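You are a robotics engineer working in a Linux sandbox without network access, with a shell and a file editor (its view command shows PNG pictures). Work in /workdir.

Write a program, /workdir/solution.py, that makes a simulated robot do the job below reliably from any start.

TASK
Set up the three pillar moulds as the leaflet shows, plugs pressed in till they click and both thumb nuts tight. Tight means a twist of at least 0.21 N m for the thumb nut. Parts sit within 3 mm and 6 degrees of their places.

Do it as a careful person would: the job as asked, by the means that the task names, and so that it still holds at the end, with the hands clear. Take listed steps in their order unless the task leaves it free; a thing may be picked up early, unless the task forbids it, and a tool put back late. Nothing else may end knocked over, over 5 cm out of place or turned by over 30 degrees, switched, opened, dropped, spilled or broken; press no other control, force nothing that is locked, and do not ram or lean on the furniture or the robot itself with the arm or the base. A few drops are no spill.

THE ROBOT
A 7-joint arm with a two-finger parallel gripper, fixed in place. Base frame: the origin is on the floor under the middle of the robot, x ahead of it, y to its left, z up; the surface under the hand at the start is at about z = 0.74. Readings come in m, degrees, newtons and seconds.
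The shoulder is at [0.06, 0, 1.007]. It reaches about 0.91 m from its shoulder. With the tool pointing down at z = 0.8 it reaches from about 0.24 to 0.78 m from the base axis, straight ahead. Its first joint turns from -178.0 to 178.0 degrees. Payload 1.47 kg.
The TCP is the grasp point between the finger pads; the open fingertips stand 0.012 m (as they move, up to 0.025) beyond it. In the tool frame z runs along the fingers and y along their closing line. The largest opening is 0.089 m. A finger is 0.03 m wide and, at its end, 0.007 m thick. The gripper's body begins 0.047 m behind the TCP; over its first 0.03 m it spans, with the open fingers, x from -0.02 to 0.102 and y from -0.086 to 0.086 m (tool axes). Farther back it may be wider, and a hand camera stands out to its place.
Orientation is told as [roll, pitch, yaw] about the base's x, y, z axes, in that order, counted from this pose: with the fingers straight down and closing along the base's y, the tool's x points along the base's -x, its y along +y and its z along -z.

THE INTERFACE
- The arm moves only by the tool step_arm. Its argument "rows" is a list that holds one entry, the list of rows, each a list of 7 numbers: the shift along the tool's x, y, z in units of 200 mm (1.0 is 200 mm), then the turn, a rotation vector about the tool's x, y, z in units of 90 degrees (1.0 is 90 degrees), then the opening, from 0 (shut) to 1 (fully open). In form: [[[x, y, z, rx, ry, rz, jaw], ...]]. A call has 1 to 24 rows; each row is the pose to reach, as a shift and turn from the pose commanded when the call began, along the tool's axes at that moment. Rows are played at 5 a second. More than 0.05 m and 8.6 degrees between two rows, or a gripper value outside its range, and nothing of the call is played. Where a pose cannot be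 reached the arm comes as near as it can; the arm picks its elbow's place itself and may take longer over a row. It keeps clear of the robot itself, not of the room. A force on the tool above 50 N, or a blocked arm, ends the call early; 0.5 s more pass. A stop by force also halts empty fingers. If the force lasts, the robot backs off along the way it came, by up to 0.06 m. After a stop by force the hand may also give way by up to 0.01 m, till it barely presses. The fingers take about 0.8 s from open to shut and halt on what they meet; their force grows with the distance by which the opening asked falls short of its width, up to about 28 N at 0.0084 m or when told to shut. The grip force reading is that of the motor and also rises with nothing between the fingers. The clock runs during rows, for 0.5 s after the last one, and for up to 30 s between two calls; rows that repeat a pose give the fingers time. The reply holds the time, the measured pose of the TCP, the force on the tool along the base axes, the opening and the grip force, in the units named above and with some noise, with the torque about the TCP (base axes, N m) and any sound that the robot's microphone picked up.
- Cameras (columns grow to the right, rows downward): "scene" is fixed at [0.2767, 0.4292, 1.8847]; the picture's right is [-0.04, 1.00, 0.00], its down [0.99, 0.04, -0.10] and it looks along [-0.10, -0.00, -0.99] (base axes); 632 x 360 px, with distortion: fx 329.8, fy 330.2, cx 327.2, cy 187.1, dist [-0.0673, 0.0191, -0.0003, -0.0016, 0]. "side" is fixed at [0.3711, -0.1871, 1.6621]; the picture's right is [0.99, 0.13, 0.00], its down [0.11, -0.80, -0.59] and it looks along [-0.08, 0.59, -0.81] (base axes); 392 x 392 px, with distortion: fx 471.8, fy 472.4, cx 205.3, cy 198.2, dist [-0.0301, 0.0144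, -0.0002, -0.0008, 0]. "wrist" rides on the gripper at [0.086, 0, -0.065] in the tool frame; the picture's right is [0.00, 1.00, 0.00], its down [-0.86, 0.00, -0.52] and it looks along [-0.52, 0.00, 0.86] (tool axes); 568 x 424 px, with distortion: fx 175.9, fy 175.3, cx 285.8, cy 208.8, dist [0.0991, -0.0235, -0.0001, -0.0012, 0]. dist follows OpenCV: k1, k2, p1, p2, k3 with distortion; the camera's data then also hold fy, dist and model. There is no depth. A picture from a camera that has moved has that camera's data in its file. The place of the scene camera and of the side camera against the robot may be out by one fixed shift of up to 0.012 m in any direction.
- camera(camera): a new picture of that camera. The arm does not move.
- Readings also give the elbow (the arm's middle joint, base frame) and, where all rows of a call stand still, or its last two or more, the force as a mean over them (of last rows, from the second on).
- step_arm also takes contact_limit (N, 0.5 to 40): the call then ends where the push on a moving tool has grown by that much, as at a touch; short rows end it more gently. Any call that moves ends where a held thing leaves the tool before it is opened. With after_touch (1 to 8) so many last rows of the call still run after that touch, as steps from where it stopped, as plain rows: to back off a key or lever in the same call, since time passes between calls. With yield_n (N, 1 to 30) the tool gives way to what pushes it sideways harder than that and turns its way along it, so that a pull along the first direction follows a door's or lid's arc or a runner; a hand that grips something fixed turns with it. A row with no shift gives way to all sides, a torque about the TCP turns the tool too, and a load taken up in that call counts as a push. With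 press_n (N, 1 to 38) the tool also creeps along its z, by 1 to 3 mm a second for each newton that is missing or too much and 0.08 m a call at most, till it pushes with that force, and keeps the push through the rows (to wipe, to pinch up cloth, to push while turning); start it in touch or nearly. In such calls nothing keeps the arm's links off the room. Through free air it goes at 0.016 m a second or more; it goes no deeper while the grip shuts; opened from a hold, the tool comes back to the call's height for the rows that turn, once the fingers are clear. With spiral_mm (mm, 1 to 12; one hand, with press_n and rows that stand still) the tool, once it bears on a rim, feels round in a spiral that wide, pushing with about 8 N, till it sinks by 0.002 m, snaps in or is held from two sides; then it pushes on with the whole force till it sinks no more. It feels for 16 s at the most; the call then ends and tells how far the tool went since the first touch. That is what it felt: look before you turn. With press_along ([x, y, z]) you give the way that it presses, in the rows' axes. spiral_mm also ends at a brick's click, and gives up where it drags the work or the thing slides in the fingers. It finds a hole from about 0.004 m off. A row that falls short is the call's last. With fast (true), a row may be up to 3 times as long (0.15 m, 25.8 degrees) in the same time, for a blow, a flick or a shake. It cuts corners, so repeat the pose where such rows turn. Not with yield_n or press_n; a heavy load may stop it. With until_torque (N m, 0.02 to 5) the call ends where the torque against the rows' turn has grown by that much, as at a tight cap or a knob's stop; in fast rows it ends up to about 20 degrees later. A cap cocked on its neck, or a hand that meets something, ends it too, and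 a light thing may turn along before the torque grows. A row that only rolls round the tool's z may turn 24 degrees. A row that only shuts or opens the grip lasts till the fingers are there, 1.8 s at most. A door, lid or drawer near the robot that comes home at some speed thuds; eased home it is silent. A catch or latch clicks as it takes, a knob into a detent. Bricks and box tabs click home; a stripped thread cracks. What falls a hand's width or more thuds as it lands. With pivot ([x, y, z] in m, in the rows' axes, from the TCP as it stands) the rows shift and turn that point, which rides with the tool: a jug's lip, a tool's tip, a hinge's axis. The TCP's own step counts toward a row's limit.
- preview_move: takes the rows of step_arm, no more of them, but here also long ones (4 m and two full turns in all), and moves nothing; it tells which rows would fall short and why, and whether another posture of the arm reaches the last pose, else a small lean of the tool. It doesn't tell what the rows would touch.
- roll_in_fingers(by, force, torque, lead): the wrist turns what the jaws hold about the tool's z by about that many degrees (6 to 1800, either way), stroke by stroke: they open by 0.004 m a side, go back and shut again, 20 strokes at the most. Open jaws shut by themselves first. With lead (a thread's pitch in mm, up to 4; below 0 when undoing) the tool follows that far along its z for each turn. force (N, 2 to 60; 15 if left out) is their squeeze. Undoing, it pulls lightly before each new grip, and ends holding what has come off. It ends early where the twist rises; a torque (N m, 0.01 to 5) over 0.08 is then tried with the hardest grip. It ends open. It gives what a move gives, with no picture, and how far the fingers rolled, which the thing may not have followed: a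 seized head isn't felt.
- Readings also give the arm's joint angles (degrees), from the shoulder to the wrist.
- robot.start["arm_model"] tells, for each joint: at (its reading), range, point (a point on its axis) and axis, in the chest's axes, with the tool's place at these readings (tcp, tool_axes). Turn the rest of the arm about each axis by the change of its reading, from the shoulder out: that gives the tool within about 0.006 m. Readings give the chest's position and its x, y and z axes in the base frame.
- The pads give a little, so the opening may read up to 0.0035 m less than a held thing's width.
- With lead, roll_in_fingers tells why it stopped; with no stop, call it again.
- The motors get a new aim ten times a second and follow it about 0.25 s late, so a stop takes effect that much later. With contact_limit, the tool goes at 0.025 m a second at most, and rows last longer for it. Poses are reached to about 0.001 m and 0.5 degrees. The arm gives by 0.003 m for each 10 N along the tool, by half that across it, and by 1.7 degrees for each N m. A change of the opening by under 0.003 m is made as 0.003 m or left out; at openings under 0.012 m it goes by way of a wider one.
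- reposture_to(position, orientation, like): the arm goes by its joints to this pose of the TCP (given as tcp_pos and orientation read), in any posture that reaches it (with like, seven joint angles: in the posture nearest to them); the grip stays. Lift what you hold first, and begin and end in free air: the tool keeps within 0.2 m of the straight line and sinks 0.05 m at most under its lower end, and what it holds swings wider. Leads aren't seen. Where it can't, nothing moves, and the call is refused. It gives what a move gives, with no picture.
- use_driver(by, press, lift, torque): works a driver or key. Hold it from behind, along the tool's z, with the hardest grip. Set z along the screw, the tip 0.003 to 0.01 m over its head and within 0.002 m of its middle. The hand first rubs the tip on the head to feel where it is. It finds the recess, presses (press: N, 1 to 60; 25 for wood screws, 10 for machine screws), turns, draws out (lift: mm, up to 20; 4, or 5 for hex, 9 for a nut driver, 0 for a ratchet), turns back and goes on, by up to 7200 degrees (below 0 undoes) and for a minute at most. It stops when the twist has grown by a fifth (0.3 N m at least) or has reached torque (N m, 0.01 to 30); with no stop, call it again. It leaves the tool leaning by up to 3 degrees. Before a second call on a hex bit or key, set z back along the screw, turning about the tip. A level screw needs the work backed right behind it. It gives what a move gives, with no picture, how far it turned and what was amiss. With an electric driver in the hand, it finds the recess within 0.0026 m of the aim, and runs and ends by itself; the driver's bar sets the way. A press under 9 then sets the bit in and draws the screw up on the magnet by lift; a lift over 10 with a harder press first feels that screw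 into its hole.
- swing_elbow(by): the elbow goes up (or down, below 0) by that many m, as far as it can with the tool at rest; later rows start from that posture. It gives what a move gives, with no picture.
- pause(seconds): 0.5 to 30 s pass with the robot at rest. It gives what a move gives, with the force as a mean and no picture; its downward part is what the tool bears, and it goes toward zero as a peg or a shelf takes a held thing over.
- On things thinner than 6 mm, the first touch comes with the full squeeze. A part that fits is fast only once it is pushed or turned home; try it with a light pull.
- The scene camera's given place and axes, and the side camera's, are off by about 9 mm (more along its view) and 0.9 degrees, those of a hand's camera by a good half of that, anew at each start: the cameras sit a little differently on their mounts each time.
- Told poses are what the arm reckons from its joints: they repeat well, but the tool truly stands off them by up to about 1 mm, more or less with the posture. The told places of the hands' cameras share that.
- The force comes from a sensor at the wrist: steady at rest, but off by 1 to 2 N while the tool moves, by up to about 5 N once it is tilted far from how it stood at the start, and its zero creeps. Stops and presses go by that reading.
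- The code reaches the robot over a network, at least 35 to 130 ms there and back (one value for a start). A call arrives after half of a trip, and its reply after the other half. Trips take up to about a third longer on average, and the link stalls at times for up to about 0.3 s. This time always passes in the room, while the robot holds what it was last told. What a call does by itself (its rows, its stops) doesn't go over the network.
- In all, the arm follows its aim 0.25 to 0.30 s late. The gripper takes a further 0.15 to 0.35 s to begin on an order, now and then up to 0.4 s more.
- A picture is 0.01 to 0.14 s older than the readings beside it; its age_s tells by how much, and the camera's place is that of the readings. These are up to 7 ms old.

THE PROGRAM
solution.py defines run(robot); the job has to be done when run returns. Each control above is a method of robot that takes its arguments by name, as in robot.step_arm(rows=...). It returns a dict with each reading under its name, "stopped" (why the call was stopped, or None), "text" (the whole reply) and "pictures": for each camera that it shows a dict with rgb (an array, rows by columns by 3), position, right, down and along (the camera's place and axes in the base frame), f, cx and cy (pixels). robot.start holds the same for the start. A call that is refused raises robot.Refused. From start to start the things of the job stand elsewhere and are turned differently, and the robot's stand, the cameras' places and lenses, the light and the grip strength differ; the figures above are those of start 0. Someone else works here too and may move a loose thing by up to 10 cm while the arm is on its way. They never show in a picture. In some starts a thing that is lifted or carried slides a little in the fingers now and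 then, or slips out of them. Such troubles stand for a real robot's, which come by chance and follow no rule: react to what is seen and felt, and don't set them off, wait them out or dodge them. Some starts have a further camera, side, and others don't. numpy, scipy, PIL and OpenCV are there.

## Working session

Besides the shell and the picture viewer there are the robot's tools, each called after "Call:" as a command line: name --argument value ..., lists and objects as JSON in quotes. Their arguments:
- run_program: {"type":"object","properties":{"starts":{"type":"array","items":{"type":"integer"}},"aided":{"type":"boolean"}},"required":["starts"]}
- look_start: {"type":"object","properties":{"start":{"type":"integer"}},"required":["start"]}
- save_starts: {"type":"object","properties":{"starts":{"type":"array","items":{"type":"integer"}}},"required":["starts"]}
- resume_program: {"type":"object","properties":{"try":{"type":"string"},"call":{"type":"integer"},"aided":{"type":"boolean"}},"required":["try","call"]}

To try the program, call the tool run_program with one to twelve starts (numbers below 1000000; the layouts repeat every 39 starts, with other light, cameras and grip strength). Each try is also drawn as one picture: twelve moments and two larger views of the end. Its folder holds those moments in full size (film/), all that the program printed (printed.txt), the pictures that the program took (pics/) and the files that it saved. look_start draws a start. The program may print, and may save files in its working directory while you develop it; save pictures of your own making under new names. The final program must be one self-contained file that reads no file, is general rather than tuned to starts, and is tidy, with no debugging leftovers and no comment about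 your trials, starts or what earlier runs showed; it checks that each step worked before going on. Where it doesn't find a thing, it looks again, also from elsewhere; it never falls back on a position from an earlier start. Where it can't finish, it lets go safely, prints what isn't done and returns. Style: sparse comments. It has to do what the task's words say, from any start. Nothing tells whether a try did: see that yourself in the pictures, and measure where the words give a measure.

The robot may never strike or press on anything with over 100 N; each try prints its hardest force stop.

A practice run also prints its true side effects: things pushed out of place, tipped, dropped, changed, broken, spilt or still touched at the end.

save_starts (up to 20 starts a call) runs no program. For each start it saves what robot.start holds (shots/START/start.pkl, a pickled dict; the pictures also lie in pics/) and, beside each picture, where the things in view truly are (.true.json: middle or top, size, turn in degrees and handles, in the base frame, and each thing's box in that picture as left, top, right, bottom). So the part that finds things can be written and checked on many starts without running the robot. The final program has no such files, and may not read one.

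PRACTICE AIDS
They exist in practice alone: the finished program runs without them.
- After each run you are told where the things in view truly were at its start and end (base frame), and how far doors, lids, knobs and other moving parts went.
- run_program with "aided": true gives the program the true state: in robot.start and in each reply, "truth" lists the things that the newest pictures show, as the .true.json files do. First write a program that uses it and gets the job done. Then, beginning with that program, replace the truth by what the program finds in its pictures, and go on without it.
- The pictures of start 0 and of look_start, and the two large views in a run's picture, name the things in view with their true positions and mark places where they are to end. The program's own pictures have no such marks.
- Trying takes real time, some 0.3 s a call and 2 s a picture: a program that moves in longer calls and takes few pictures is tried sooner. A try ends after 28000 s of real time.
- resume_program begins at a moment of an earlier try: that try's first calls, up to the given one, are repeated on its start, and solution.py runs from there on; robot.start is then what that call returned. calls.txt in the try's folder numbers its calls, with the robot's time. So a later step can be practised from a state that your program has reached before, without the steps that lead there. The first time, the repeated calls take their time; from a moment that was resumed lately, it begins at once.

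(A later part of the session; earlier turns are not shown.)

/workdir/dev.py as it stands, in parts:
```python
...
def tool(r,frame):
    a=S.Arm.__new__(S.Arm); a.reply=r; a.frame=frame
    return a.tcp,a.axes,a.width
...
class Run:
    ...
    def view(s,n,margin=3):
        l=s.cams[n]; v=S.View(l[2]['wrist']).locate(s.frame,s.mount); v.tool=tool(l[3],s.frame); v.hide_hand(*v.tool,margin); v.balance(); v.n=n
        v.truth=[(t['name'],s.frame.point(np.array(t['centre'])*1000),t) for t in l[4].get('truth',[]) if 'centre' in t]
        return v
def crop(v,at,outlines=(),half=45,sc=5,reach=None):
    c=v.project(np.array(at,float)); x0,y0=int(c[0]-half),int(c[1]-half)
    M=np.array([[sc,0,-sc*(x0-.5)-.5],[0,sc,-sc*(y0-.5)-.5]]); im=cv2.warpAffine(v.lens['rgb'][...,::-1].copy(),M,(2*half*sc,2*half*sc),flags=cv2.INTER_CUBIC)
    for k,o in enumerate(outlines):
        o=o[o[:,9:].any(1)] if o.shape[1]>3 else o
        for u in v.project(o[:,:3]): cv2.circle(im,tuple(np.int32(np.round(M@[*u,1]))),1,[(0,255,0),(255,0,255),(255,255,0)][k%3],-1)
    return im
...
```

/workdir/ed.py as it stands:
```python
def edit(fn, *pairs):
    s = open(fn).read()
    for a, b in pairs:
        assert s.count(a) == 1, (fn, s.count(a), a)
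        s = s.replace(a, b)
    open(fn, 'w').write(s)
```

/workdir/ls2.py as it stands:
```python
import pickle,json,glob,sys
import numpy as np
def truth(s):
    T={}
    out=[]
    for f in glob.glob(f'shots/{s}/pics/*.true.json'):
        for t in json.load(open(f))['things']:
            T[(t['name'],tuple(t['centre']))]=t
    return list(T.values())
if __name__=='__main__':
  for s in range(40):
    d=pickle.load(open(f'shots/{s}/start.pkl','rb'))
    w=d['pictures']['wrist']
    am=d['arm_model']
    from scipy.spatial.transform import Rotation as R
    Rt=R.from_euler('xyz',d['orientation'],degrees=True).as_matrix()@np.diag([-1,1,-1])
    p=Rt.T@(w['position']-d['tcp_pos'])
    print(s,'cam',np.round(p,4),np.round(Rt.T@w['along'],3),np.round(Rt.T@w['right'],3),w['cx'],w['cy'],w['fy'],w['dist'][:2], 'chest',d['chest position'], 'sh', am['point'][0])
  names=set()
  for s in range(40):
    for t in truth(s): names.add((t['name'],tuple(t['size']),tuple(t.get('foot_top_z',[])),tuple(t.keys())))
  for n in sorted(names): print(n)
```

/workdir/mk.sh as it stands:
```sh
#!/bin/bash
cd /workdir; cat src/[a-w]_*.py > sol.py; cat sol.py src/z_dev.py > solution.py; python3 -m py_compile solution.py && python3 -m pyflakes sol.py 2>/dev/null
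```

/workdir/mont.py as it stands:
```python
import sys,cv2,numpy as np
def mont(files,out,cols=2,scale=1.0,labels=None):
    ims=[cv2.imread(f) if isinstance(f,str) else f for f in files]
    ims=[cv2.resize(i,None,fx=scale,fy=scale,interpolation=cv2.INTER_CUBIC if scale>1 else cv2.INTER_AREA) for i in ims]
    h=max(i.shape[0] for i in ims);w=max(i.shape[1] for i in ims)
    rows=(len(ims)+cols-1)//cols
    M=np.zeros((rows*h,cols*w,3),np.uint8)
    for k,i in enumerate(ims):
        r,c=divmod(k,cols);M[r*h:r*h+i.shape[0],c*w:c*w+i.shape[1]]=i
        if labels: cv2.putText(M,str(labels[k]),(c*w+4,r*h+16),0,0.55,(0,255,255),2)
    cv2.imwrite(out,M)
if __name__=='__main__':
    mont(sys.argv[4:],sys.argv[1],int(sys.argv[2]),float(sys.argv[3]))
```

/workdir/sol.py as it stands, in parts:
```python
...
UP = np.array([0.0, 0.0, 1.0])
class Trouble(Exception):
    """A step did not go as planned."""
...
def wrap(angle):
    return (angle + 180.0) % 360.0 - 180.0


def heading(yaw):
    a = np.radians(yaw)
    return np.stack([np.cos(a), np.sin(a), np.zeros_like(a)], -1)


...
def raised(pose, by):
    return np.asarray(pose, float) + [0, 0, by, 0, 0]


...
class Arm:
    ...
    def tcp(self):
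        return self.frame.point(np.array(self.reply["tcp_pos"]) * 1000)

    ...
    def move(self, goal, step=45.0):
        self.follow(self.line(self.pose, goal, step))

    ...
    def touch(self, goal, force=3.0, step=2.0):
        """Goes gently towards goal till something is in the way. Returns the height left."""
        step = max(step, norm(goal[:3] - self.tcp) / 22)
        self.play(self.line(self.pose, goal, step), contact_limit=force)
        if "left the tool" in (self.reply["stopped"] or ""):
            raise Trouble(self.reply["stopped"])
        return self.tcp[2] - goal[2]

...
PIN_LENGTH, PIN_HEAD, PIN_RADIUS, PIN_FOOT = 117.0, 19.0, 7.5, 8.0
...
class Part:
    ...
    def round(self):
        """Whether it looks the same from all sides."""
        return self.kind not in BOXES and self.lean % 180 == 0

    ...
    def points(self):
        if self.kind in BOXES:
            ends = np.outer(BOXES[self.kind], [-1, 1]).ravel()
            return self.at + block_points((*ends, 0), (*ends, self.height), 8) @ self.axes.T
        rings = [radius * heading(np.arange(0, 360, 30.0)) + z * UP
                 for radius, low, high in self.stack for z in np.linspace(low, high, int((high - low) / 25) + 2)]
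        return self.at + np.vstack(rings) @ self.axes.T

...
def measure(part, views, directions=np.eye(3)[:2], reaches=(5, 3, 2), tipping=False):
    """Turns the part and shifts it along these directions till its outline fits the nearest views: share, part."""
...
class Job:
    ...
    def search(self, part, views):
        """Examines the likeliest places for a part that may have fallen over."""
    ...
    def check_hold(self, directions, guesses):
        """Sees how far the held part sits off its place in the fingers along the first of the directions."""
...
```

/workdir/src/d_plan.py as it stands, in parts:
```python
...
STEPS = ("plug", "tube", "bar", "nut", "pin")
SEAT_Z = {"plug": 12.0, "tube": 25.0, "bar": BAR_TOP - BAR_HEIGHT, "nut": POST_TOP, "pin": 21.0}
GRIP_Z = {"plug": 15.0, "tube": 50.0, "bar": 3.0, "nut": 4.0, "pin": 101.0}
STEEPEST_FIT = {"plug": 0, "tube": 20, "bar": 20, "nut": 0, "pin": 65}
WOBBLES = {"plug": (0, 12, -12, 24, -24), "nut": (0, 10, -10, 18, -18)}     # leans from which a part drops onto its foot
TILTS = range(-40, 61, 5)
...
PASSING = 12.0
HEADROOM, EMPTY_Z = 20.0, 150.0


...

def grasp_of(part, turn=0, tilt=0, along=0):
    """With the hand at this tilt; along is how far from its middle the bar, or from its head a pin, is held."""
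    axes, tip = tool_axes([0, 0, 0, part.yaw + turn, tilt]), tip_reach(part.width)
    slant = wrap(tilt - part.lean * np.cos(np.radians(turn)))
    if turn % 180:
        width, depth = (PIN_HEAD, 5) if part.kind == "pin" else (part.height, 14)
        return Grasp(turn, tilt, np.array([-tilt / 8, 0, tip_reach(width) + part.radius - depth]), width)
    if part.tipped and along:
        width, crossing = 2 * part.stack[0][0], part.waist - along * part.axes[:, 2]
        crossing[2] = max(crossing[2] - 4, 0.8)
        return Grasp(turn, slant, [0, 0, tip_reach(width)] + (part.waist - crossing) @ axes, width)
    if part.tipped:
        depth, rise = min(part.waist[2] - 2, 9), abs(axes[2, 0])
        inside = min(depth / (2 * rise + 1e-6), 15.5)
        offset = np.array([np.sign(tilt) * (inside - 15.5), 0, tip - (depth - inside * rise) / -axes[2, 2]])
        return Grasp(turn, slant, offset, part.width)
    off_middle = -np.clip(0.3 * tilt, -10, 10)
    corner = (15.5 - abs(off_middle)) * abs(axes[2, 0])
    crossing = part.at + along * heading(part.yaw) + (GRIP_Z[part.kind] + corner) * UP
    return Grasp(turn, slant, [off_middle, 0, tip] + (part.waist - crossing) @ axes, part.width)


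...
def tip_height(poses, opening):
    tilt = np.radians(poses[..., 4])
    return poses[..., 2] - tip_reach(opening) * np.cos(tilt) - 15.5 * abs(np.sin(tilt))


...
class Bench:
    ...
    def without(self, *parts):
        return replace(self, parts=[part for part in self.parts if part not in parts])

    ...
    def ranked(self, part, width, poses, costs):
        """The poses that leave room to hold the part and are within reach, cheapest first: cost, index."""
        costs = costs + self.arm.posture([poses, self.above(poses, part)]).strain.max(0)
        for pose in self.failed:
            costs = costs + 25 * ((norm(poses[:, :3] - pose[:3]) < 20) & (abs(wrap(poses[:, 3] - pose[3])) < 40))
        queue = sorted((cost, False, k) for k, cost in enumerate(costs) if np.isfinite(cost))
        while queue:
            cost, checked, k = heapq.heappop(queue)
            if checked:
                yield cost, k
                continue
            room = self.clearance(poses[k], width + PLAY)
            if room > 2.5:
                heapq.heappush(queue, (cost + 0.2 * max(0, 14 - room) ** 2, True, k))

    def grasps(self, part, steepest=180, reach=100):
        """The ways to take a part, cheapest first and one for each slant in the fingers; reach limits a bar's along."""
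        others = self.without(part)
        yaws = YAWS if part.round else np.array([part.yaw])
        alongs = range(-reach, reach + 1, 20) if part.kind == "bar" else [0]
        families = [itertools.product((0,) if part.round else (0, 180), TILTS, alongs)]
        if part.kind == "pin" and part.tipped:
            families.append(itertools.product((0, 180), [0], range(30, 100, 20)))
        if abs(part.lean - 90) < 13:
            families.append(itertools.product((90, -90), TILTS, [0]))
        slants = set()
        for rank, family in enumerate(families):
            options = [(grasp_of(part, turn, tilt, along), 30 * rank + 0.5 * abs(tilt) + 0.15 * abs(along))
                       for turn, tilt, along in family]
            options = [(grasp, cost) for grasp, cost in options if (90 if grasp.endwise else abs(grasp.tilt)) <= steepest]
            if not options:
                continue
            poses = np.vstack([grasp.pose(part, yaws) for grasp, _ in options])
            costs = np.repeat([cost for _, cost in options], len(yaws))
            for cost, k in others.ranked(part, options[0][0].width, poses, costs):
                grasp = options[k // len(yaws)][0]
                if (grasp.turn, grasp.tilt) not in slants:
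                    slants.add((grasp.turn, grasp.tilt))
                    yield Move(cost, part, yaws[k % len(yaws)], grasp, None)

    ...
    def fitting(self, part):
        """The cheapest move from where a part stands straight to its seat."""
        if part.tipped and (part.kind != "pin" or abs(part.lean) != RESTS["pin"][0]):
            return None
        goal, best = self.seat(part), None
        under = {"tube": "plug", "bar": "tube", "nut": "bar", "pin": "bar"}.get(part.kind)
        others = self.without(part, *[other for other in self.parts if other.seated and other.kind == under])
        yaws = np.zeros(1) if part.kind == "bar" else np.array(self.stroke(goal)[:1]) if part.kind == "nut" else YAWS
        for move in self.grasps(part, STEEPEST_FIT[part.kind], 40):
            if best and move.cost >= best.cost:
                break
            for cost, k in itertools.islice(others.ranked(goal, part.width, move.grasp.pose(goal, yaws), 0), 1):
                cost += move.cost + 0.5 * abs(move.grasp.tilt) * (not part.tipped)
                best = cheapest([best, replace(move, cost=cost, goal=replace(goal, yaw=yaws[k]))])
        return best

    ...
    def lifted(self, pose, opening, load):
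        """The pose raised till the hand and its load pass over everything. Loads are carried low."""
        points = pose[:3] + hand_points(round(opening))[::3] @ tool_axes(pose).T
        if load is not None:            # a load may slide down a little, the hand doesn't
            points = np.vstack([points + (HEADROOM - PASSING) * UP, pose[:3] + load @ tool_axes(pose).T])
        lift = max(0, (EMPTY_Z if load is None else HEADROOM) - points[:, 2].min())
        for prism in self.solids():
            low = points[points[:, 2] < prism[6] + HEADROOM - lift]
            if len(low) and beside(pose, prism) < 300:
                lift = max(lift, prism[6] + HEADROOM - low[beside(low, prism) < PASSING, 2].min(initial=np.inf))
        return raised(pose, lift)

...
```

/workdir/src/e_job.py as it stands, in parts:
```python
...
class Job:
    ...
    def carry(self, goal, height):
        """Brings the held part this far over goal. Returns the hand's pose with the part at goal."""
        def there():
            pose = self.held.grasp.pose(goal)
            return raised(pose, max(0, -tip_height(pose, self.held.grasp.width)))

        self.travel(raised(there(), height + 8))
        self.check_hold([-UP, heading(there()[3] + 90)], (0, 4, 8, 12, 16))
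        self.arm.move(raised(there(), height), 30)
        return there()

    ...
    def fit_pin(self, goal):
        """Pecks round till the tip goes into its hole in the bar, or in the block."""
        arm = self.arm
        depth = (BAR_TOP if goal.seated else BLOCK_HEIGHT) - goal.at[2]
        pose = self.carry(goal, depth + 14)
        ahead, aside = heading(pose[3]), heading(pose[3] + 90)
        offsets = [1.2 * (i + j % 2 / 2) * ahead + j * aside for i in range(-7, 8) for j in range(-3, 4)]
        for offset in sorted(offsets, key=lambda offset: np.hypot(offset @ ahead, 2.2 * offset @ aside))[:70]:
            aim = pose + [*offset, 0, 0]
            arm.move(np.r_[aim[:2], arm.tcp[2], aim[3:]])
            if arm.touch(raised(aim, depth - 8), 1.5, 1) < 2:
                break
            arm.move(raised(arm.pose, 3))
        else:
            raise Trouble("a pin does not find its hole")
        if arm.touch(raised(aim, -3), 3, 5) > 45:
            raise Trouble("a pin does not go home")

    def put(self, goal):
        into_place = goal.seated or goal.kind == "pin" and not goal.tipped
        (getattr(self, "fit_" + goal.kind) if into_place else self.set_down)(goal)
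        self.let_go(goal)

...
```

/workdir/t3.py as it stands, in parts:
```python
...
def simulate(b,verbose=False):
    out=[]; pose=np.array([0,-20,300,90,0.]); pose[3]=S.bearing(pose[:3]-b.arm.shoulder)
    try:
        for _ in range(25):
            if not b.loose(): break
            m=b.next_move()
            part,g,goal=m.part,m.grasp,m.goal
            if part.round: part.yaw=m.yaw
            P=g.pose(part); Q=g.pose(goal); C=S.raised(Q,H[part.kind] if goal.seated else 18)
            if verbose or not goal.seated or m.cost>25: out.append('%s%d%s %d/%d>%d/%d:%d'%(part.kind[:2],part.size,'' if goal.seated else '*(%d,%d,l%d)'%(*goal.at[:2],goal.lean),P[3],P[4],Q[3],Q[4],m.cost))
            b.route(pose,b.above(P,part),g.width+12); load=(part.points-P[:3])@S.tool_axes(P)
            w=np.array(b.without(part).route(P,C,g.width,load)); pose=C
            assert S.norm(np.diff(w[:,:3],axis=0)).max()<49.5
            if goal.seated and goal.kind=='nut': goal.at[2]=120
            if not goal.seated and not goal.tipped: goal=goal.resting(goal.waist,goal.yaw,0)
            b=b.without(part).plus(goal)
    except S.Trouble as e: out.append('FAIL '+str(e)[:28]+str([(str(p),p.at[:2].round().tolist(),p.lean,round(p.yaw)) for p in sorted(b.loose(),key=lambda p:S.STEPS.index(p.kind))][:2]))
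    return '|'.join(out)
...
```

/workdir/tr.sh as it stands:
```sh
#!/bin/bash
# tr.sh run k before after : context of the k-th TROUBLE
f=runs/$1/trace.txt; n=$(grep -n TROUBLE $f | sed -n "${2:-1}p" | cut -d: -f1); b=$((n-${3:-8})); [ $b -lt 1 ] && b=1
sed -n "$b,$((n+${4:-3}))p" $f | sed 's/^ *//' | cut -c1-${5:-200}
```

```bash
cd /workdir && cat > e1.py <<'E'
from ed import edit
s=open('src/e_job.py').read()
a=s.index('        offsets = [1.2 * (i'); b=s.index('    def put(self')
s=s[:a]+'''        offsets = [(1.2 * (i + j % 2 / 2), j) for i in range(-10, 11) for j in range(-3, 4)]
        for forth, side in sorted(offsets, key=lambda offset: np.hypot(offset[0], 2.4 * offset[1])):
            aim = pose + [*(forth * ahead + side * aside), 0, 0]
            arm.move(np.r_[aim[:2], arm.tcp[2], aim[3:]])
            if arm.touch(raised(aim, depth - 8), 1.5, 1) > 2:
                arm.move(raised(arm.pose, 3))
                continue
            upright = pose + [*(side * aside), 0, np.degrees(forth / PIN_LENGTH)]
            arm.touch(raised(upright, depth - 10))
            if arm.touch(raised(upright, -3), 3, 5) < 45:
                return
            arm.move(raised(aim, depth + 4), 20)
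        raise Trouble("a pin does not find its hole")

'''+s[b:]
open('src/e_job.py','w').write(s)
edit('src/d_plan.py',('''        for pose in self.failed:
''','''        if part.kind == "pin" and not part.tipped:      # it may lean in the fingers, best along the bar
            costs = costs + 12 * abs(heading(poses[:, 3])[:, 1])
        for pose in self.failed:
'''))
E
python3 e1.py; ./tr.sh 031_start202 1 5 6 220; echo; ./tr.sh 031_start171 1 26 1 150 | grep -v '^\.'
```

```text
!#1 t8 repo  p[ 267.6 -164.9  351.3  223.8    0.2] w88.8 F[ 0.   0.  -0.3] T0.00 q[  77 -136   51  124]  
!#2 t12 repo  p[ 267.4 -164.5  351.2  223.9    0. ] w88.8 F[-0.2  0.1 -0.2] T-0.01 q[-19  14   6 173]  
> circle_base
.#3 t13 step  p[ 267.4 -164.6  350.9  223.9    0.1] w88.8 F[-0.2  0.1 -0.2] q[-19  14   6 173]  
!#4 t17 step  p[ 84.7 -49.4 286.1 188.7  -0.1] w88.8 F[ 0.3  0.1 -0.2] q[-102   25   74  176]  {'out of reach, approached': "row 6 (row 6: the arm would meet the robot's body; short by 0.016 m and 3.0 degrees)"}
TROUBLE a pose is out of reach
> back_off
.#5 t18 step  p[ 85.2 -49.6 286.5 188.7   0. ] w88.8 F[-0.2  0.2 -0.1] q[-103   25   74  176]  
> survey
!#6 t24 repo  p[ 85.3 -50.1 286.1 188.5   0. ] w88.8 F[-0.3  0.  -0.1] T0.00 q[101 -49 -30 -79]  
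!#7 t26 repo  p[ 85.7 -49.9 286.3 188.8   0.1] w88.8 F[-0.6 -0.1 -0.3] T0.00 q[  48  -10   -4 -105]  
> circle_base

!#108 t199 step {'press_n': 12, 'spiral_mm': 4} p[ 66.6   4.3 122.   47.6   2.3] w50.8 F[ 3.4 -5.1  9.9] q[-8  6  1 39]  {'went since the first tou': 
!#109 t200 step {'contact_limit': 3.0} p[ 66.6   4.5 122.   47.6   2.2] w50.8 F[ 0.  -0.4 -0.4] q[-8  6  1 39] 3: TOUCH 
!#110 t212 step {'press_n': 12, 'spiral_mm': 4} p[57.  -9.4 92.4 49.7 -6. ] w50.8 F[-1.5  0.3  0.3] q[-6  3  7 31] 2: it sank and bears again, or is h
!#111 t213 step {'contact_limit': 3.0} p[56.8 -8.7 92.5 49.5 -5.7] w50.8 F[-0.3 -0.3 -1.2] q[-6  2  7 32] 1: TOUCH 
> let_go wide tube*[62.  0. 25. 45.]
> confirm wide tube*[62.  0. 25. 45.]
#114 cam TRUE mould plug [61.3  1.  25. ] rel [ 23.8  -3.1 127.1] tilt 0 yaw 36
= measure (0.22 wide tube*[62.7 -0.6 19.5 45. ])
> look_round [ 62.   0. 105.]
!#116 t220 step {'contact_limit': 5} p[ 62.    1.6 157.2  90.1 -10. ] w39.7 F[-0.2  0.   0.1] q[-1 -1 -1 -2]  
#117 cam TRUE mould plug [61.3  1.  25. ] rel [ 22.4  -0.9 130.3] tilt 0 yaw 36
!#119 t225 step {'contact_limit': 5} p[ 63.6  -0.8 157.4   0.3 -10. ] w39.7 F[-0.1 -0.2 -0.1] q[-13   5  14  72]  
#120 cam TRUE mould plug [61.3  1.  25. ] rel [ 20.7  -1.8 130.8] tilt 0 yaw 36
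!#123 t234 step {'contact_limit': 5} p[ 60.9   0.7 157.5 179.8 -10.1] w39.7 F[-0.1  0.   0.2] q[ 11  -7 -16 -75]  
#124 cam TRUE mould plug [61.3  1.  25. ] rel [ 22.8   0.5 130.5] tilt 0 yaw 36
= measure (0.16 wide tube*[60.4  2.3 20.6 45. ])
= measure (0.16 wide tube*[62.4  7.6 34.2 45. ])
= measure (0.25 wide tube*[65.6 -2.7 50.  45. ])
= measure (0.19 wide tube*[59.9  0.5 52.3 45. ])
= measure (0.23 wide tube*[64.9 -1.4 61.3 45. ])
TROUBLE the wide tube is not where it was put
> back_off
```

```bash
cd /workdir && ./tr.sh 031_start113 1 16 6 170; echo; ./tr.sh 031_start123 1 12 1 150; echo;  ./tr.sh 031_start123 2 9 1 150
```

```text
> carry wide tube*[ 62.   0.  25. 140.] 19.00
.#136 t252 step  p[ 61.8  -0.7 151.5 139.7  -0.3] w51.7 F[-0.2  0.  -1.4] q[ 15 -11   3 -48]  
> check_hold ([-0. -0. -1.] [-0.6 -0.8  0. ]) [5]
#137 cam TRUE wide mould tube [52.   5.6 99. ] rel [11.8 -1.9 52.4] tilt 2 yaw 18
= measure (0.02 wide tube[ 62.4  -0.   76.3 139.7  -0.3])
= measure (0.15 wide tube[ 65.    3.   81.2 139.7  -0.3])
= measure (0.06 wide tube[ 56.4  -7.2  62.3 139.9  -0.3])
= measure (0.04 wide tube[ 57.4  -5.9  63.7 139.8  -0.3])
= measure (0.05 wide tube[ 60.1  -2.8  61.2 139.7  -0.3])
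.#138 t253 step  p[ 60.8   4.2 127.8 140.3   1. ] w51.2 F[ 0.8  1.7 12.4] q[ 14 -10   5 -50]  
!#139 t254 step {'contact_limit': 3.0} p[ 60.8   4.5 127.5 140.3   0.9] w51.2 F[-0.2 -0.1 -0.4] q[ 14 -10   5 -50] 3: TOUCH 
!#140 t261 step {'press_n': 12, 'spiral_mm': 4} p[ 58.4   4.8 120.3 140.3   0.7] w51.2 F[-0.8 -0.5 -0.2] q[ 14 -10   5 -49] 2: it sank and bears again, or is held from tw
!#141 t262 step {'contact_limit': 3.0} p[ 58.6   4.9 120.3 140.3   0.9] w51.2 F[-0.3 -0.5 -0.2] q[ 13 -10   5 -49] 3: TOUCH 
!#142 t279 step {'press_n': 12, 'spiral_mm': 4} p[ 58.8   3.9 117.9 138.4   0.9] w51.2 F[ 0.3 -5.7  6.6] q[ 13  -9   4 -46]  {'went since the first tou': [-0.0016, -0.000
!#143 t280 step {'contact_limit': 3.0} p[ 57.3   5.1 118.  138.6   1.4] w50.8 F[0.7 1.1 0.1] q[ 13  -9   5 -48] 2: TOUCH 
!#144 t297 step {'press_n': 12, 'spiral_mm': 4} p[ 61.6   3.6 115.7 135.6   1.3] w51.2 F[-1.9  0.8  6.1] q[ 12  -9   4 -45]  {'went since the first tou': [-0.0014, -0.003
TROUBLE the wide tube does not go home
> back_off
.#145 t298 step  p[ 61.4   3.2 136.  135.5   1.1] w51.2 F[-0.1  0.1 -1.4] q[ 12  -9   4 -44]  
> set_down wide tube[-320.6   -3.3    0.   130. ]
> carry wide tube[-320.6   -3.3    0.   130. ] 10
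.#146 t305 step  p[-320.2   -4.2   91.6  130.2    0.1] w51.2 F[-0.2 -0.4 -1.2] q[37  3 -3  0]  
> check_hold ([-0. -0. -1.] [-0.8 -0.6  0. ]) [5]

= measure (0.93 nut[  60.8   56.7    0.  -100. ])
> reach_down [  60.5   55.3   67.4 -100.   -10. ] nut[  60.8   56.7    0.  -100. ]
!#33 t55 step {'contact_limit': 5} p[ 60.9  54.6  67.1 260.1  -9.8] w39.0 F[0.  0.  0.1] q[   6   43  -33 -142]  
> sight nut[  60.8   56.7    0.  -100. ]
#34 cam TRUE thumb nut [60.8 55.8  7. ] rel [ 9.1  0.3 59.4] tilt 0 yaw 11
= measure (0.97 nut[  60.4   56.5    0.  -100. ])
= spot (0.65 nut[  60.8   58.7    0.  -100. ])
= measure (0.97 nut[  60.4   56.5    0.  -100. ])
.#35 t56 step  p[ 59.7  55.8  55.1 259.9 -10.1] w39.0 F[-0.2 -0.2  0.2] q[   8   40  -36 -139]  
> reach_down [  60.2   55.2   31.2 -100.   -10. ] nut[  60.4   56.5    0.  -100. ]
!#36 t58 step {'contact_limit': 5} p[ 60.6  54.6  31.5 259.9 -10.1] w39.0 F[0.2 0.1 0. ] q[  11   37  -41 -135]  
.#37 t59 step  p[ 60.6  54.6  31.5 259.9 -10.1] w0.0 F[ 0.2 -0.1  0.2] q[  11   37  -41 -135]  
TROUBLE the grip missed the nut
> back_off

!#95 t178 step {'contact_limit': 5} p[-400.3  -55.8   73.1  140.3   -0.3] w48.0 F[-0.3 -0.3  0.4] q[111 -19  15  -7]  
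> sight red plug[-400.4  -56.3    0.   140. ]
#96 cam TRUE mould plug [-400.2  -55.8   12. ] rel [ 0.3  0.1 61.1] tilt 0 yaw -127
= measure (0.98 red plug[-400.3  -55.9    0.   140. ])
= spot (0.93 red plug[-400.4  -56.3    0.   140. ])
= measure (0.98 red plug[-400.3  -55.9    0.   140. ])
.#97 t179 step  p[-399.7  -56.1   62.1  139.8    0.2] w48.0 F[ 0.3 -0.2  0. ] q[111 -18  15  -7]  
> reach_down [-400.3  -55.9   39.3  140.     0. ] red plug[-400.3  -55.9    0.   140. ]
!#98 t180 step {'contact_limit': 5} p[-399.7  -56.    62.   139.8    0.2] w48.0 F[-0.2 -0.4 -0.2] q[111 -18  15  -7] 2: the arm was blocked (arm near 
TROUBLE something is in the way of the hand at the red plug
> back_off
```

```bash
cd /workdir && ./tr.sh 031_start113 1 27 0 170 | head -12; echo; ./tr.sh 031_start171 1 48 0 170 | head -23; python3 -c "
from dev import *
R=Run('031_start171')
for n in sorted(R.cams):
    if 95<n<150:
        v=R.view(n); print(n,[(c.round(1).tolist(),t['tilt']) for nm,c,t in v.truth if 'wide' in nm],end='; ')
"
```

```text
.#132 t240 step  p[-320.5   -2.9  115.3  130.1   -0.5] w63.9 F[ 0.   0.  -0.3] q[39  0  0 -1]  
> reach_down [-320.6   -3.3   72.4  130.     0. ] wide tube[-320.6   -3.3    0.   130. ]
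!#133 t243 step {'contact_limit': 5} p[-320.5   -3.2   72.8  129.8    0.1] w63.9 F[-0.3  0.  -0.6] q[40 -2  2 -2]  
.#134 t245 step  p[-320.4   -3.2   72.7  129.7    0.1] w51.7 F[-0.4 -0.3 -0.5] q[40 -2  2 -2]  
> check_hold ([-0.6  0.8  0. ] [-0.8 -0.6  0. ]) (0 -3 3)
#135 cam TRUE wide mould tube [-321.    -2.6   40. ] rel [ 0.8  0.  32.7] tilt 0 yaw 11
= measure (0.51 wide tube[-320.3   -2.5   -0.   130.     0.1])
= measure (0.38 wide tube[-318.1   -2.7   -0.   129.6    0.1])
= measure (0.51 wide tube[-321.5   -1.4   -0.   129.5    0.1])
> fit_tube wide tube*[ 62.   0.  25. 140.]
> slide_on wide tube*[ 62.   0.  25. 140.] 11.00 12
> carry wide tube*[ 62.   0.  25. 140.] 19.00

> reach_down [-424.5  -32.2   72.4  150.     0. ] wide tube[-424.5  -32.2    0.   150. ]
!#100 t168 step {'contact_limit': 5} p[-425.2  -32.4   72.5  149.9   -0.1] w63.5 F[ 0.  -0.1  0.1] q[ 41  20 -13   7]  
.#101 t170 step  p[-424.9  -32.    72.5  150.    -0.1] w51.5 F[0.  0.2 0.2] q[ 40  20 -13   7]  
> check_hold ([-0.9  0.5  0. ] [-0.5 -0.9  0. ]) (0 -3 3)
#102 cam TRUE wide mould tube [-425.7  -32.7   40. ] rel [ 0.4 -0.9 32.5] tilt 0 yaw -22
= measure (0.74 wide tube[-423.9  -33.1    0.   149.6   -0.1])
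= measure (0.74 wide tube[-423.7  -33.     0.   149.9   -0.1])
= measure (0.24 wide tube[-425.8  -31.2    0.   149.9   -0.1])
> fit_tube wide tube*[62.  0. 25. 45.]
> slide_on wide tube*[62.  0. 25. 45.] 11.00 12
> carry wide tube*[62.  0. 25. 45.] 19.00
.#103 t178 step  p[ 16.1 -67.5 104.4  59.8  -0. ] w51.5 F[-0.2  0.  -1.1] q[ 1  8  6 34]  
.#104 t179 step  p[ 62.6   1.6 130.1  45.2   0.1] w50.8 F[-0.1 -0.4  1.4] q[-8  6  3 40]  
> check_hold ([-0. -0. -1.] [-0.7  0.7  0. ]) [5]
#105 cam TRUE wide mould tube [52.3 -8.  84. ] rel [-14.2  -0.4  46.1] tilt 39 yaw -121
= measure (0.20 wide tube[61.4  1.2 58.9 45.2  0.1])
= measure (0.05 wide tube[60.6  2.  52.3 45.2  0.1])
= measure (0.06 wide tube[64.7 -2.1 51.3 45.2  0.1])
= measure (0.00 wide tube[61.7  0.8 45.6 45.2  0.1])
= measure (0.27 wide tube[63.  -0.4 40.7 45.2  0.1])
.#106 t180 step  p[ 65.8   6.2 126.2  45.2   1.2] w51.2 F[ 2.4 -7.5 16.6] q[-8  6  2 41]  
!#107 t182 step {'contact_limit': 3.0} p[ 66.2   5.9 123.3  44.9   1.6] w51.2 F[ 0.1  0.  -0.9] q[-8  6  2 42] 4: TOUCH 
!#108 t199 step {'press_n': 12, 'spiral_mm': 4} p[ 66.6   4.3 122.   47.6   2.3] w50.8 F[ 3.4 -5.1  9.9] q[-8  6  1 39]  {'went since the first tou': [-0.0033, 0.0005, -0
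96 [([-425.7, -32.7, 40.0], 0)]; 98 [([-425.7, -32.7, 40.0], 0)]; 102 [([-425.7, -32.7, 40.0], 0)]; 105 [([52.3, -8.0, 84.0], 39)]; 114 [([58.4, -68.0, 26.0], 90)]; 117 [([58.4, -68.0, 26.0], 90)]; 120 [([58.4, -68.0, 26.0], 90)]; 124 [([58.4, -68.0, 26.0], 90)]; 131 [([58.4, -68.0, 26.0], 90)]; 133 [([58.4, -68.0, 26.0], 90)]; 135 [([58.4, -68.0, 26.0], 90)]; 137 [([58.4, -68.0, 26.0], 90)]; 139 [([58.4, -68.0, 26.0], 90)]; 141 [([58.4, -68.0, 26.0], 90)]; 144 [([58.4, -68.0, 26.0], 90)]; 147 [([58.4, -68.0, 26.0], 90)]; 
```

```bash
cd /workdir && cat > t26.py <<'E'
import re,glob,sys
import numpy as np
for f in sorted(glob.glob('runs/0*_start*/trace.txt')):
    if f[5:8]<sys.argv[1]: continue
    T=open(f).read()
    for tr in T.split('> pick ')[1:]:
        c=re.findall(r'> check_hold.*\n *#(\d+) cam TRUE ([a-z ]+) \[.*?\] rel \[(.*?)\] tilt (\d+).*\n((?: *= measure.*\n)*)',tr)
        kind=re.search(r'(plug|tube|bar|nut|pin)',tr)[1]
        if len(c)<2 or not(c[0][1].endswith(kind) and c[1][1].endswith(kind)): continue
        d=np.array(c[1][2].split(),float)-np.array(c[0][2].split(),float)
        if np.abs(d).max()>2.5: print(f[5:-10],c[1][0],kind,d.round(1),'tilt',c[1][3],'share',max(re.findall(r'\((\d\.\d+)',c[1][4]),default=0),'TROUBLE' in tr)
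E
python3 t26.py 016
```

```text
017_start1 131 tube [-0.5  0.7  3.6] tilt 0 share 0 False
017_start11 232 nut [-1.  -0.6  2.8] tilt 179 share 0 False
017_start2 86 plug [0.2 0.8 5.2] tilt 2 share 0 False
017_start7 86 tube [-0.8 -0.6 10.5] tilt 1 share 0 False
017_start7 178 bar [ 0.3 -0.5  6.1] tilt 0 share 0 False
017_start8 54 plug [0.3 0.3 6.6] tilt 1 share 0 False
026_start20 57 plug [ 3.2  4.3 16.5] tilt 19 share 0.30 True
026_start20 170 tube [-11.1   0.4  12. ] tilt 35 share 0.16 True
026_start26 40 plug [-0.3  0.3  6.2] tilt 1 share 0.95 False
026_start26 165 nut [ 0.8 -0.2  3.3] tilt 1 share 1.00 False
026_start36 99 plug [0.4 1.2 3.2] tilt 1 share 0.45 False
027_start107 359 nut [-1.1 -0.8  3.8] tilt 0 share 1.00 False
031_start113 137 tube [11.  -1.9 19.7] tilt 2 share 0.15 True
031_start171 105 tube [-14.6   0.5  13.6] tilt 39 share 0.27 True
031_start202 61 plug [-1.   0.6  4.5] tilt 1 share 1.00 False
```

```bash
cd /workdir && cat > t27.py <<'E'
import re,glob,sys,collections
import numpy as np
D=collections.defaultdict(list)
for f in sorted(glob.glob('runs/0*_start*/trace.txt')):
    if f[5:8]<sys.argv[1]: continue
    T=open(f).read()
    for tr in T.split('> pick ')[1:]:
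        c=re.findall(r'> check_hold.*\n *#(\d+) cam.*\n((?: *= measure.*\n)*)',tr)
        kind=re.search(r'(plug|tube|bar|nut|pin)',tr)[1]
        if len(c)<2: continue
        sh=[max(map(float,re.findall(r'\((\d\.\d+)',x[1])),default=0) for x in c[:2]]
        D[kind].append((sh[1],sh[0],f[5:-10]+'#'+c[1][0]))
for k,v in D.items():
    a=np.array([x[:2] for x in v]); print(k,len(v),np.percentile(a,[1,5,25,50],axis=0).T.round(2).tolist(),sorted(v)[:9])
E
python3 t27.py 026
```

```text
plug 123 [[0.43, 0.59, 0.87, 0.91], [0.53, 0.67, 0.84, 0.93]] [(0.3, 1.0, '026_start20#57'), (0.43, 0.64, '027_start82#123'), (0.45, 0.89, '031_start152#91'), (0.45, 0.95, '026_start36#99'), (0.49, 0.89, '027_start113#89'), (0.49, 0.91, '031_start113#89'), (0.58, 0.65, '026_start20#138'), (0.64, 0.74, '031_start79#114'), (0.65, 1.0, '027_start81#73')]
tube 103 [[0.16, 0.34, 0.56, 0.65], [0.4, 0.49, 0.58, 0.63]] [(0.15, 0.51, '031_start113#137'), (0.16, 0.7, '026_start20#170'), (0.27, 0.74, '031_start171#105'), (0.32, 0.7, '026_start28#109'), (0.33, 0.6, '031_start123#254'), (0.34, 0.6, '031_start123#270'), (0.34, 0.62, '026_start32#90'), (0.38, 0.53, '031_start200#106'), (0.38, 0.59, '027_start107#104')]
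bar 33 [[0.64, 0.78, 0.84, 0.9], [0.62, 0.71, 0.86, 0.94]] [(0.58, 0.6, '031_start129#140'), (0.77, 0.79, '026_start25#155'), (0.79, 0.88, '031_start113#240'), (0.81, 0.93, '027_start113#169'), (0.82, 0.67, '026_start34#147'), (0.82, 0.82, '026_start36#215'), (0.82, 0.89, '027_start81#137'), (0.83, 0.86, '026_start37#164'), (0.84, 0.94, '031_start167#191')]
nut 87 [[0.92, 0.98, 1.0, 1.0], [0.91, 0.93, 1.0, 1.0]] [(0.88, 1.0, '027_start81#191'), (0.93, 1.0, '027_start98#180'), (0.94, 1.0, '027_start95#214'), (0.95, 0.98, '031_start123#306'), (0.98, 0.94, '026_start32#192'), (0.98, 0.95, '027_start85#203'), (0.98, 1.0, '026_start38#203'), (0.98, 1.0, '027_start95#420'), (0.98, 1.0, '031_start113#292')]
```

```bash
cd /workdir && python3 t16.py 031 | cut -c1-150; ./tr.sh 031_start167 1 7 0 150; grep -c . sol.py; python3 - <<'E'
from dev import *
R=Run('031_start152'); v=R.view(max(R.cams)); print([(n,c.round(1)) for n,c,t in v.truth if 'pin' in n])
R=Run('031_start200'); T=open('runs/031_start200/trace.txt').read()
ns=[int(re.search(r'> check_hold.*\n *#(\d+) cam',t[t.index('> carry'):])[1]) for t in T.split('> pick ')[1:] if 'tube' in t[:40]]
ims=[crop(R.view(n),R.view(n).tool[0]+[0,0,-10],half=70,sc=3) for n in ns]
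R=Run('031_start113'); ims.append(crop(R.view(137),R.view(137).tool[0]+[0,0,-10],half=70,sc=3))
cv2.imwrite('o.png',np.hstack(ims))
E
```

```text
031_start113 179 tube [-78. -67. 109. 133.   0.] -> [('[-70.   3.  40.]', 0)]
031_start113 361 pin [263.  16. 186.  10.  -0.] -> []
031_start123 149 plug [-66.   0.  64. 170.   0.] -> [('[ 0. -0. 26.]', 0)]
031_start123 223 tube [-168.  -60.  105.  165.   -0.] -> [('[-77.  10.  40.]', 0)]
031_start79 39 plug [-329.  -65.   59.  125.    0.] -> [('[-58.  15.  12.]', 0)]
> reach_down [245.4 159.7  69.5 -40.  -30. ] nut[241.8 162.7   0.  -40. ]
!#237 t538 step {'contact_limit': 5} p[245.1 159.4  69.8 -39.9 -30.2] w38.8 F[-0.6  2.3  0. ] q[24 10 47 78]  
> sight nut[241.8 162.7   0.  -40. ]
#238 cam TRUE thumb nut [292.4 140.2   7. ] rel [ 73.6 -15.4  29.9] tilt 0 yaw 109
= measure (0.00 nut[241.8 162.7   0.  -40. ])
= spot (0.00 nut[245.8 156.7   0.  -40. ])
= measure (0.05 nut[250.2 152.8   0.  -40. ])
TROUBLE the nut is not where it was
1475
[('wick pin', array([61.5, -0. , 79. ])), ('wick pin', array([-5.5,  1. , 79. ])), ('wick pin', array([-65.5,   1.1,  79. ])), ('pin block', array([224.6,  38.9,  20. ]))]
```

View /workdir/o.png

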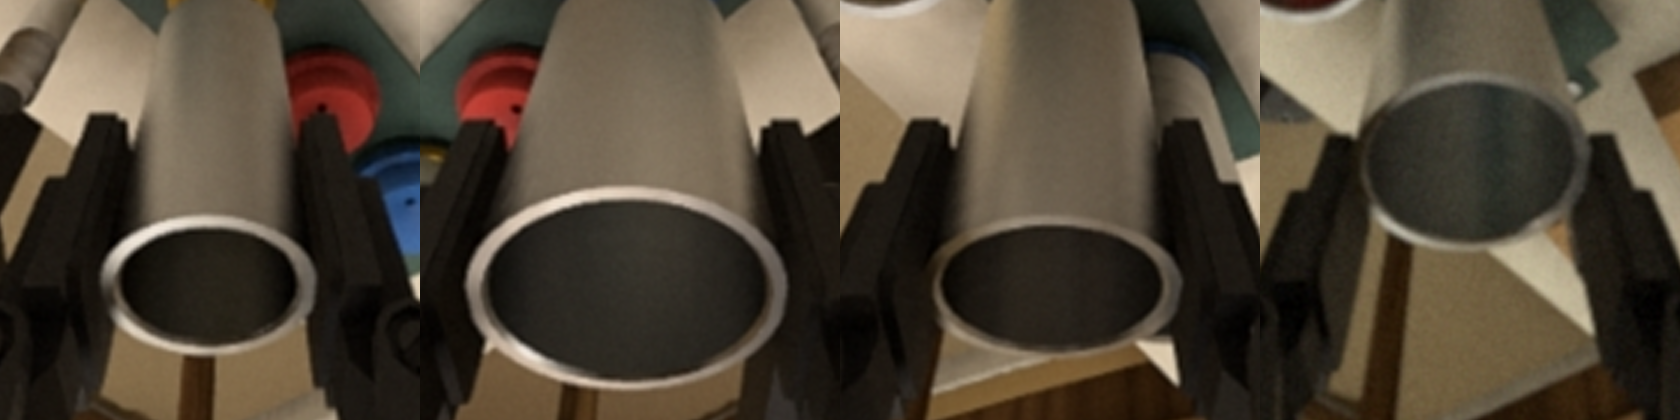

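```bash
cd /workdir && ./tr.sh 031_start113 3 3 0 150; f=runs/031_start113/trace.txt; n=$(grep -n TROUBLE $f | sed -n 3p | cut -d: -f1); tail -n +$n $f | grep '> transfer\|> search\|= recog' | cut -c1-130 | head -5
```

```text
> slide_on wide tube*[ 62.   0.  25. 140.] 11.00 12
> carry wide tube*[ 62.   0.  25. 140.] 19.00
!#179 t355 step  p[-78.  -66.6 108.6 133.4   0. ] w0.0 F[-0.3 -0.3 -0.3] q[ 15   6  -2 -21] 14: the held thing left the tool 
TROUBLE stopped in row 14: the held thing left the tool; the commanded pose is now the measured one
> transfer M(wide tube[-148.2  -64.9    0.     0. ] y120 turn0 slant0 c0 -> wide tube*[ 62.   0.  25. 140.])
> transfer M(slim tube[-395.8  -46.2    0.     0. ] y135 turn0 slant5 c7 -> slim tube*[-66.   0.  25. 150.])
> transfer M(bar[315.8 -71.8   0.  173.8] y174 turn180 slant0 c1 -> bar*[  0.   0. 105.   0.])
> transfer M(nut[384.3  96.6   0.    0. ] y60 turn0 slant0 c4 -> nut*[-112.    0.  128.  202.])
> transfer M(nut[263.2 175.6   0.    0. ] y-55 turn0 slant-25 c74 -> nut[399.1   0.3   0.  120. ])
```

```bash
cd /workdir && cat > e1.py <<'E'
from ed import edit
edit('src/d_plan.py',
('''GRIP_Z = {"plug": 15.0, "tube": 50.0, "bar": 3.0, "nut": 4.0, "pin": 101.0}
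''','''GRIP_Z = {"plug": 15.0, "tube": 50.0, "bar": 3.0, "nut": 4.0, "pin": 101.0}
DEEP_GRIP = {"tube": 14.0, "pin": 18.0}     # how much lower they are taken where there is room
'''),
('''HEADROOM, EMPTY_Z = 20.0, 150.0
''','''HEADROOM, LOADED_Z, EMPTY_Z = 24.0, 16.0, 150.0
'''),
('''def grasp_of(part, turn=0, tilt=0, along=0):
    """With the hand at this tilt; along is how far from its middle the bar, or from its head a pin, is held."""''',
'''def grasp_of(part, turn=0, tilt=0, along=0):
    """With the hand at this tilt, and so far along the part from the usual place."""'''),
('''    crossing = part.at + along * heading(part.yaw) + (GRIP_Z[part.kind] + corner) * UP
''','''    shift = along * (heading(part.yaw) if part.kind == "bar" else -UP * max(0, 1 - abs(tilt) / 50))
    crossing = part.at + shift + (GRIP_Z[part.kind] + corner) * UP
'''),
('''        alongs = range(-reach, reach + 1, 20) if part.kind == "bar" else [0]
''','''        best = 0 if part.tipped else DEEP_GRIP.get(part.kind, 0)
        alongs = range(-reach, reach + 1, 20) if part.kind == "bar" else {0, best}
'''),
('''30 * rank + 0.5 * abs(tilt) + 0.15 * abs(along))''','''30 * rank + 0.5 * abs(tilt) + (0.8 if best else 0.15) * abs(along - best))'''),
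('''                if (grasp.turn, grasp.tilt) not in slants:
                    slants.add((grasp.turn, grasp.tilt))
''','''                slant = grasp.turn, grasp.tilt, best and grasp.offset[2]
                if slant not in slants:
                    slants.add(slant)
'''),
('''        lift = max(0, (EMPTY_Z if load is None else HEADROOM) - points[:, 2].min())''',
'''        lift = max(0, (EMPTY_Z if load is None else LOADED_Z) - points[:, 2].min())'''),
)
edit('src/e_job.py',
('''        self.arm.move(raised(there(), height), 30)
''','''        if self.arm.touch(raised(there(), height), 5, 4) > 2:
            self.arm.move(raised(self.arm.pose, 4))
'''),
('''range(-10, 11)''','''range(-13, 14)'''),
('''            if arm.touch(raised(upright, -3), 3, 5) < 45:
''','''            if arm.touch(raised(upright, max(-3, goal.at[2] + depth + 2 - tip_height(upright, arm.width))), 3, 5) < 35:
'''))
E
python3 e1.py; ./mk.sh; sed -i "s/'%s%d%s %d\/%d>%d\/%d:%d'%(part.kind\[:2\],part.size,/'%s%d%s%s %d\/%d>%d\/%d:%d'%(part.kind[:2],part.size,'s'*int(part.kind in S.DEEP_GRIP and not part.tipped and S.tip_height(P,g.width)-part.at[2]>S.GRIP_Z[part.kind]-1),/; s/if verbose or not goal.seated or m.cost>25/if verbose or not goal.seated or m.cost>25 or part.kind in S.DEEP_GRIP and S.tip_height(P,g.width)-part.at[2]>S.GRIP_Z[part.kind]-1/" t3.py
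(python3 t3.py $(seq 0 2 38) > a.txt 2>&1 &) ; sleep 8; timeout 560 python3 t3.py $(seq 1 2 37) > b.txt 2>&1; cat a.txt b.txt | cut -c1-200
```

```text
0 pl2*(-275,-59,l0) 135/5>135/5:49|pl1*(-325,1,l0) 140/20>120/20:55|tu2*(-325,1,l0) 120/35>60/35:63|nu0*(425,-19,l0) -50/-10>60/-10:62|pi0s 0/0>-180/0:15|pi0s 0/0>-180/0:15|pi0s 0/0>-180/0:15 43s
2 nu0*(375,101,l0) -115/-5>45/-5:16|tu0*(-375,41,l0) 135/30>150/30:61|tu0 135/20>-165/20:30|nu0*(400,1,l0) -125/-35>30/-35:106|pi0s 0/0>-180/0:15|pi0s 0/0>-180/0:15|pi0s -180/0>-180/0:16 69s
4 pl1*(-425,1,l0) 130/5>135/5:47|pl0*(-225,1,l0) -120/-10>150/-10:67|ba0*(300,-59,l0) 3/0>0/0:54|nu0*(425,-39,l0) -65/-15>45/-15:53|nu0*(425,-39,l0) 30/-10>45/-10:81|pi0s 0/0>-180/0:15|pi0s 0/0>-180/0
6 nu0*(200,1,l0) -100/-10>135/-10:44|nu0 -45/0>177/0:26|pi0s 0/0>-180/0:15|pi0s 0/0>-180/0:15|pi0s 0/0>-180/0:15 38s
8 nu0*(425,1,l0) -95/-5>45/-5:24|pi0s 0/0>-180/0:15|pi0s 0/0>-180/0:15|pi0s 0/0>-180/0:15 45s
10 pl0*(-275,-19,l0) 140/10>-180/10:50|pi0s 0/0>-180/0:15|pi0s 0/0>-180/0:15|pi0s 0/0>0/0:15 37s
12 nu0*(425,1,l0) -80/-10>30/-10:51|pi0s 0/0>-180/0:15|pi0s 0/0>0/0:15|pi0s 0/0>0/0:15 32s
14 nu0*(-250,1,l0) -65/-5>135/-5:62|pi0s 0/0>-180/0:15|pi0s 0/0>-180/0:15|pi0s 0/0>-180/0:15 45s
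16 nu0*(-300,-39,l0) -105/-5>150/-5:37|pi0s 0/0>-180/0:15|pi0s 0/0>-180/0:15|pi0s 0/0>-180/0:15 38s
18 pi0s 0/0>-180/0:15|pi0s 0/0>-180/0:15|pi0s 0/0>-180/0:15 34s
20 pl0*(-300,-19,l0) 75/25>30/25:70|tu0*(-350,1,l0) 105/35>45/35:63|nu0*(425,-59,l0) 60/10>60/10:50|nu0*(-325,1,l0) -50/-10>-150/-10:54|pi0s 0/0>-180/0:15|pi0s 0/0>-180/0:15|pi0s 0/0>0/0:15 44s
22 pl1*(-350,-19,l0) 135/10>135/10:50|nu0*(425,-59,l0) 35/10>90/10:50|pi0s 0/0>-180/0:15|pi0s 0/0>-180/0:15|pi0s 0/0>-180/0:15 34s
24 pl0 -55/0>170/0:30|ba0*(-250,1,l0) 2/0>30/0:58|pi0s 0/0>-180/0:15|pi0s 0/0>0/0:15|pi0s 0/0>0/0:15 41s
1 pl0*(-400,1,l0) -120/-10>-135/-10:75|pi0s 0/0>-180/0:15|pi0s 0/0>-180/0:15|pi0s 0/0>-180/0:15 35s
3 nu0*(425,1,l0) -170/10>45/10:54|pi0s 0/0>-180/0:15|pi0s 0/0>0/0:15|pi0s 0/0>0/0:15 32s
5 nu0*(425,-59,l0) -65/-20>45/-20:56|pi0s 0/0>-180/0:15|pi0s 0/0>-180/0:15|pi0s 0/0>0/0:15 34s
7 pi0s 0/0>-180/0:15|pi0s 0/0>-180/0:15|pi0s 0/0>0/0:15 33s
9 nu0*(425,-59,l0) -110/-5>30/-5:15|pi0s 0/0>-180/0:15|pi0s 0/0>-180/0:15|pi0s 0/0>0/0:15 44s
11 pl1*(-225,1,l0) 150/10>150/10:50|pl0*(-225,1,l0) 140/25>30/25:57|nu0*(425,1,l0) -40/-30>60/-30:73|pi0s 0/0>-180/0:15|pi0s 0/0>-180/0:15|pi0s 0/0>-180/0:15 48s
13 pl1*(-200,121,l0) -100/-15>-105/-15:53|pi0s 0/0>-180/0:15|pi0s 0/0>-180/0:15|pi0s 0/0>-180/0:15 36s
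15 pi0s 0/0>-180/0:15|pi0s 0/0>-180/0:15|pi0s 0/0>0/0:15 34s
17 nu0*(300,-59,l0) 65/40>135/40:74|pi0*(-167,1,l86) -180/-30>0/56:18|nu0*(250,-59,l0) 110/40>150/40:90|pi0s 0/5>0/5:25|pi0s 10/15>0/15:33|pi0 0/60>0/-26:53 51s
19 pi0s 0/0>-180/0:15|pi0s 0/0>-180/0:15|pi0s 0/0>-180/0:16 31s
21 pl0*(-400,1,l0) 125/15>135/15:52|tu0*(-375,1,l0) 130/30>-135/30:60|pi0s 0/0>-180/0:15|pi0s 0/0>-180/0:15|pi0s 0/0>0/0:16 38s
23 nu0*(425,1,l0) -45/-25>60/-25:66|pi0s 0/0>-180/0:15|pi0s 0/0>-180/0:15|pi0s 0/0>-180/0:15 37s
25 pl1*(-250,-19,l0) -135/-15>120/-15:68|ba0 8/-5>180/-5:35|pi0s 0/0>-180/0:15|pi0s 0/0>-180/0:15|pi0s 0/0>0/0:21 38s
27 pl0 135/0>145/0:26|tu2 140/20>0/20:25|tu1*(-275,1,l0) 55/35>30/35:69|nu0*(425,1,l0) -95/-5>60/-5:84|pi0s 0/0>-180/0:15|pi0s 0/0>-180/0:15|pi0s 0/0>-180/0:16 58s
```

```bash
cd /workdir && pkill -f t3.py; cat > e1.py <<'E'
from ed import edit
edit('src/d_plan.py',
('''        under = {"tube": "plug", "bar": "tube", "nut": "bar", "pin": "bar"}.get(part.kind)
        others = self.without(part, *[other for other in self.parts if other.seated and other.kind == under])
''','''        under = STEPS[:min(STEPS.index(part.kind), 3)]
        others = self.without(part, *[other for other in self.parts if other.seated and other.kind in under])
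'''),
('''            for cost, k in itertools.islice(others.ranked(goal, part.width, move.grasp.pose(goal, yaws), 0), 1):
''','''            turning = 0.05 * np.maximum(0, abs(wrap(yaws - move.yaw)) - 60)
            for cost, k in itertools.islice(others.ranked(goal, part.width, move.grasp.pose(goal, yaws), turning), 1):
'''))
E
python3 e1.py; ./mk.sh; (python3 t3.py $(seq 26 2 38) 0 2 17 > a.txt 2>&1 &) ; sleep 8; timeout 560 python3 t3.py $(seq 29 2 37) 4 20 21 27 > b.txt 2>&1; sleep 60; cat a.txt b.txt | cut -c1-220
```

```text
26  28s
28  28s
30 pl1*(-250,1,l0) 125/10>120/10:50|tu1*(-275,1,l0) -125/-35>-165/-35:80 28s
32 nu0*(425,1,l0) -55/-25>135/-25:64 33s
34  23s
36 tu0 -95/0>-155/0:29 28s
38  28s
0 pl2*(-275,-59,l0) 135/5>135/5:49|pl1*(-325,1,l0) 140/20>120/20:55|tu2*(-325,1,l0) 120/35>60/35:63|nu0*(425,-19,l0) -50/-10>60/-10:62 33s
2 nu0*(375,101,l0) -115/-5>45/-5:16|tu0*(-375,41,l0) 135/30>150/30:61|tu0 135/20>-165/20:30|nu0*(400,1,l0) -125/-35>30/-35:106 63s
17 nu0*(300,-59,l0) 65/40>135/40:74|pi0*(-167,1,l86) -180/-30>0/56:18|nu0*(250,-59,l0) 110/40>150/40:90|pi0 180/-40>0/46:43 48s
29 nu0*(200,1,l0) -105/-5>135/-5:25|tu2 130/20>10/20:27 28s
31 nu0*(200,21,l0) -115/-10>150/-10:8|pl2*(-425,-59,l0) 135/20>165/20:55 31s
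33 tu2 140/20>10/20:26|tu1 -90/-20>-160/-20:50 24s
35 pl2*(375,1,l0) 130/30>-180/30:63|pl0*(-275,-59,l0) 105/40>60/40:74|nu0*(400,1,l0) -55/-25>120/-25:72 34s
37 pl2*(-400,-59,l0) 140/15>135/15:52|pl0*(-375,-59,l0) 135/20>120/20:55 28s
4 pl1*(-425,1,l0) 130/5>135/5:47|pl0*(-225,1,l0) -120/-10>150/-10:67|ba0*(300,-59,l0) 3/0>0/0:54|nu0*(425,-39,l0) -65/-15>45/-15:53|nu0*(425,-39,l0) 30/-10>45/-10:81 39s
20 pl0*(-300,-19,l0) 75/25>30/25:70|tu0*(-350,1,l0) 105/35>45/35:63|nu0*(425,-59,l0) 60/10>60/10:50|nu0*(-325,1,l0) -50/-10>-150/-10:54 37s
21 pl0*(-400,1,l0) 125/15>135/15:52|tu0*(-375,1,l0) 130/30>-135/30:60|nu0 -35/0>171/0:27 28s
27 pl0 135/0>145/0:26|tu2 140/20>0/20:29|tu1*(-275,1,l0) 55/35>30/35:69|nu0*(425,1,l0) -95/-5>60/-5:84 45s
```

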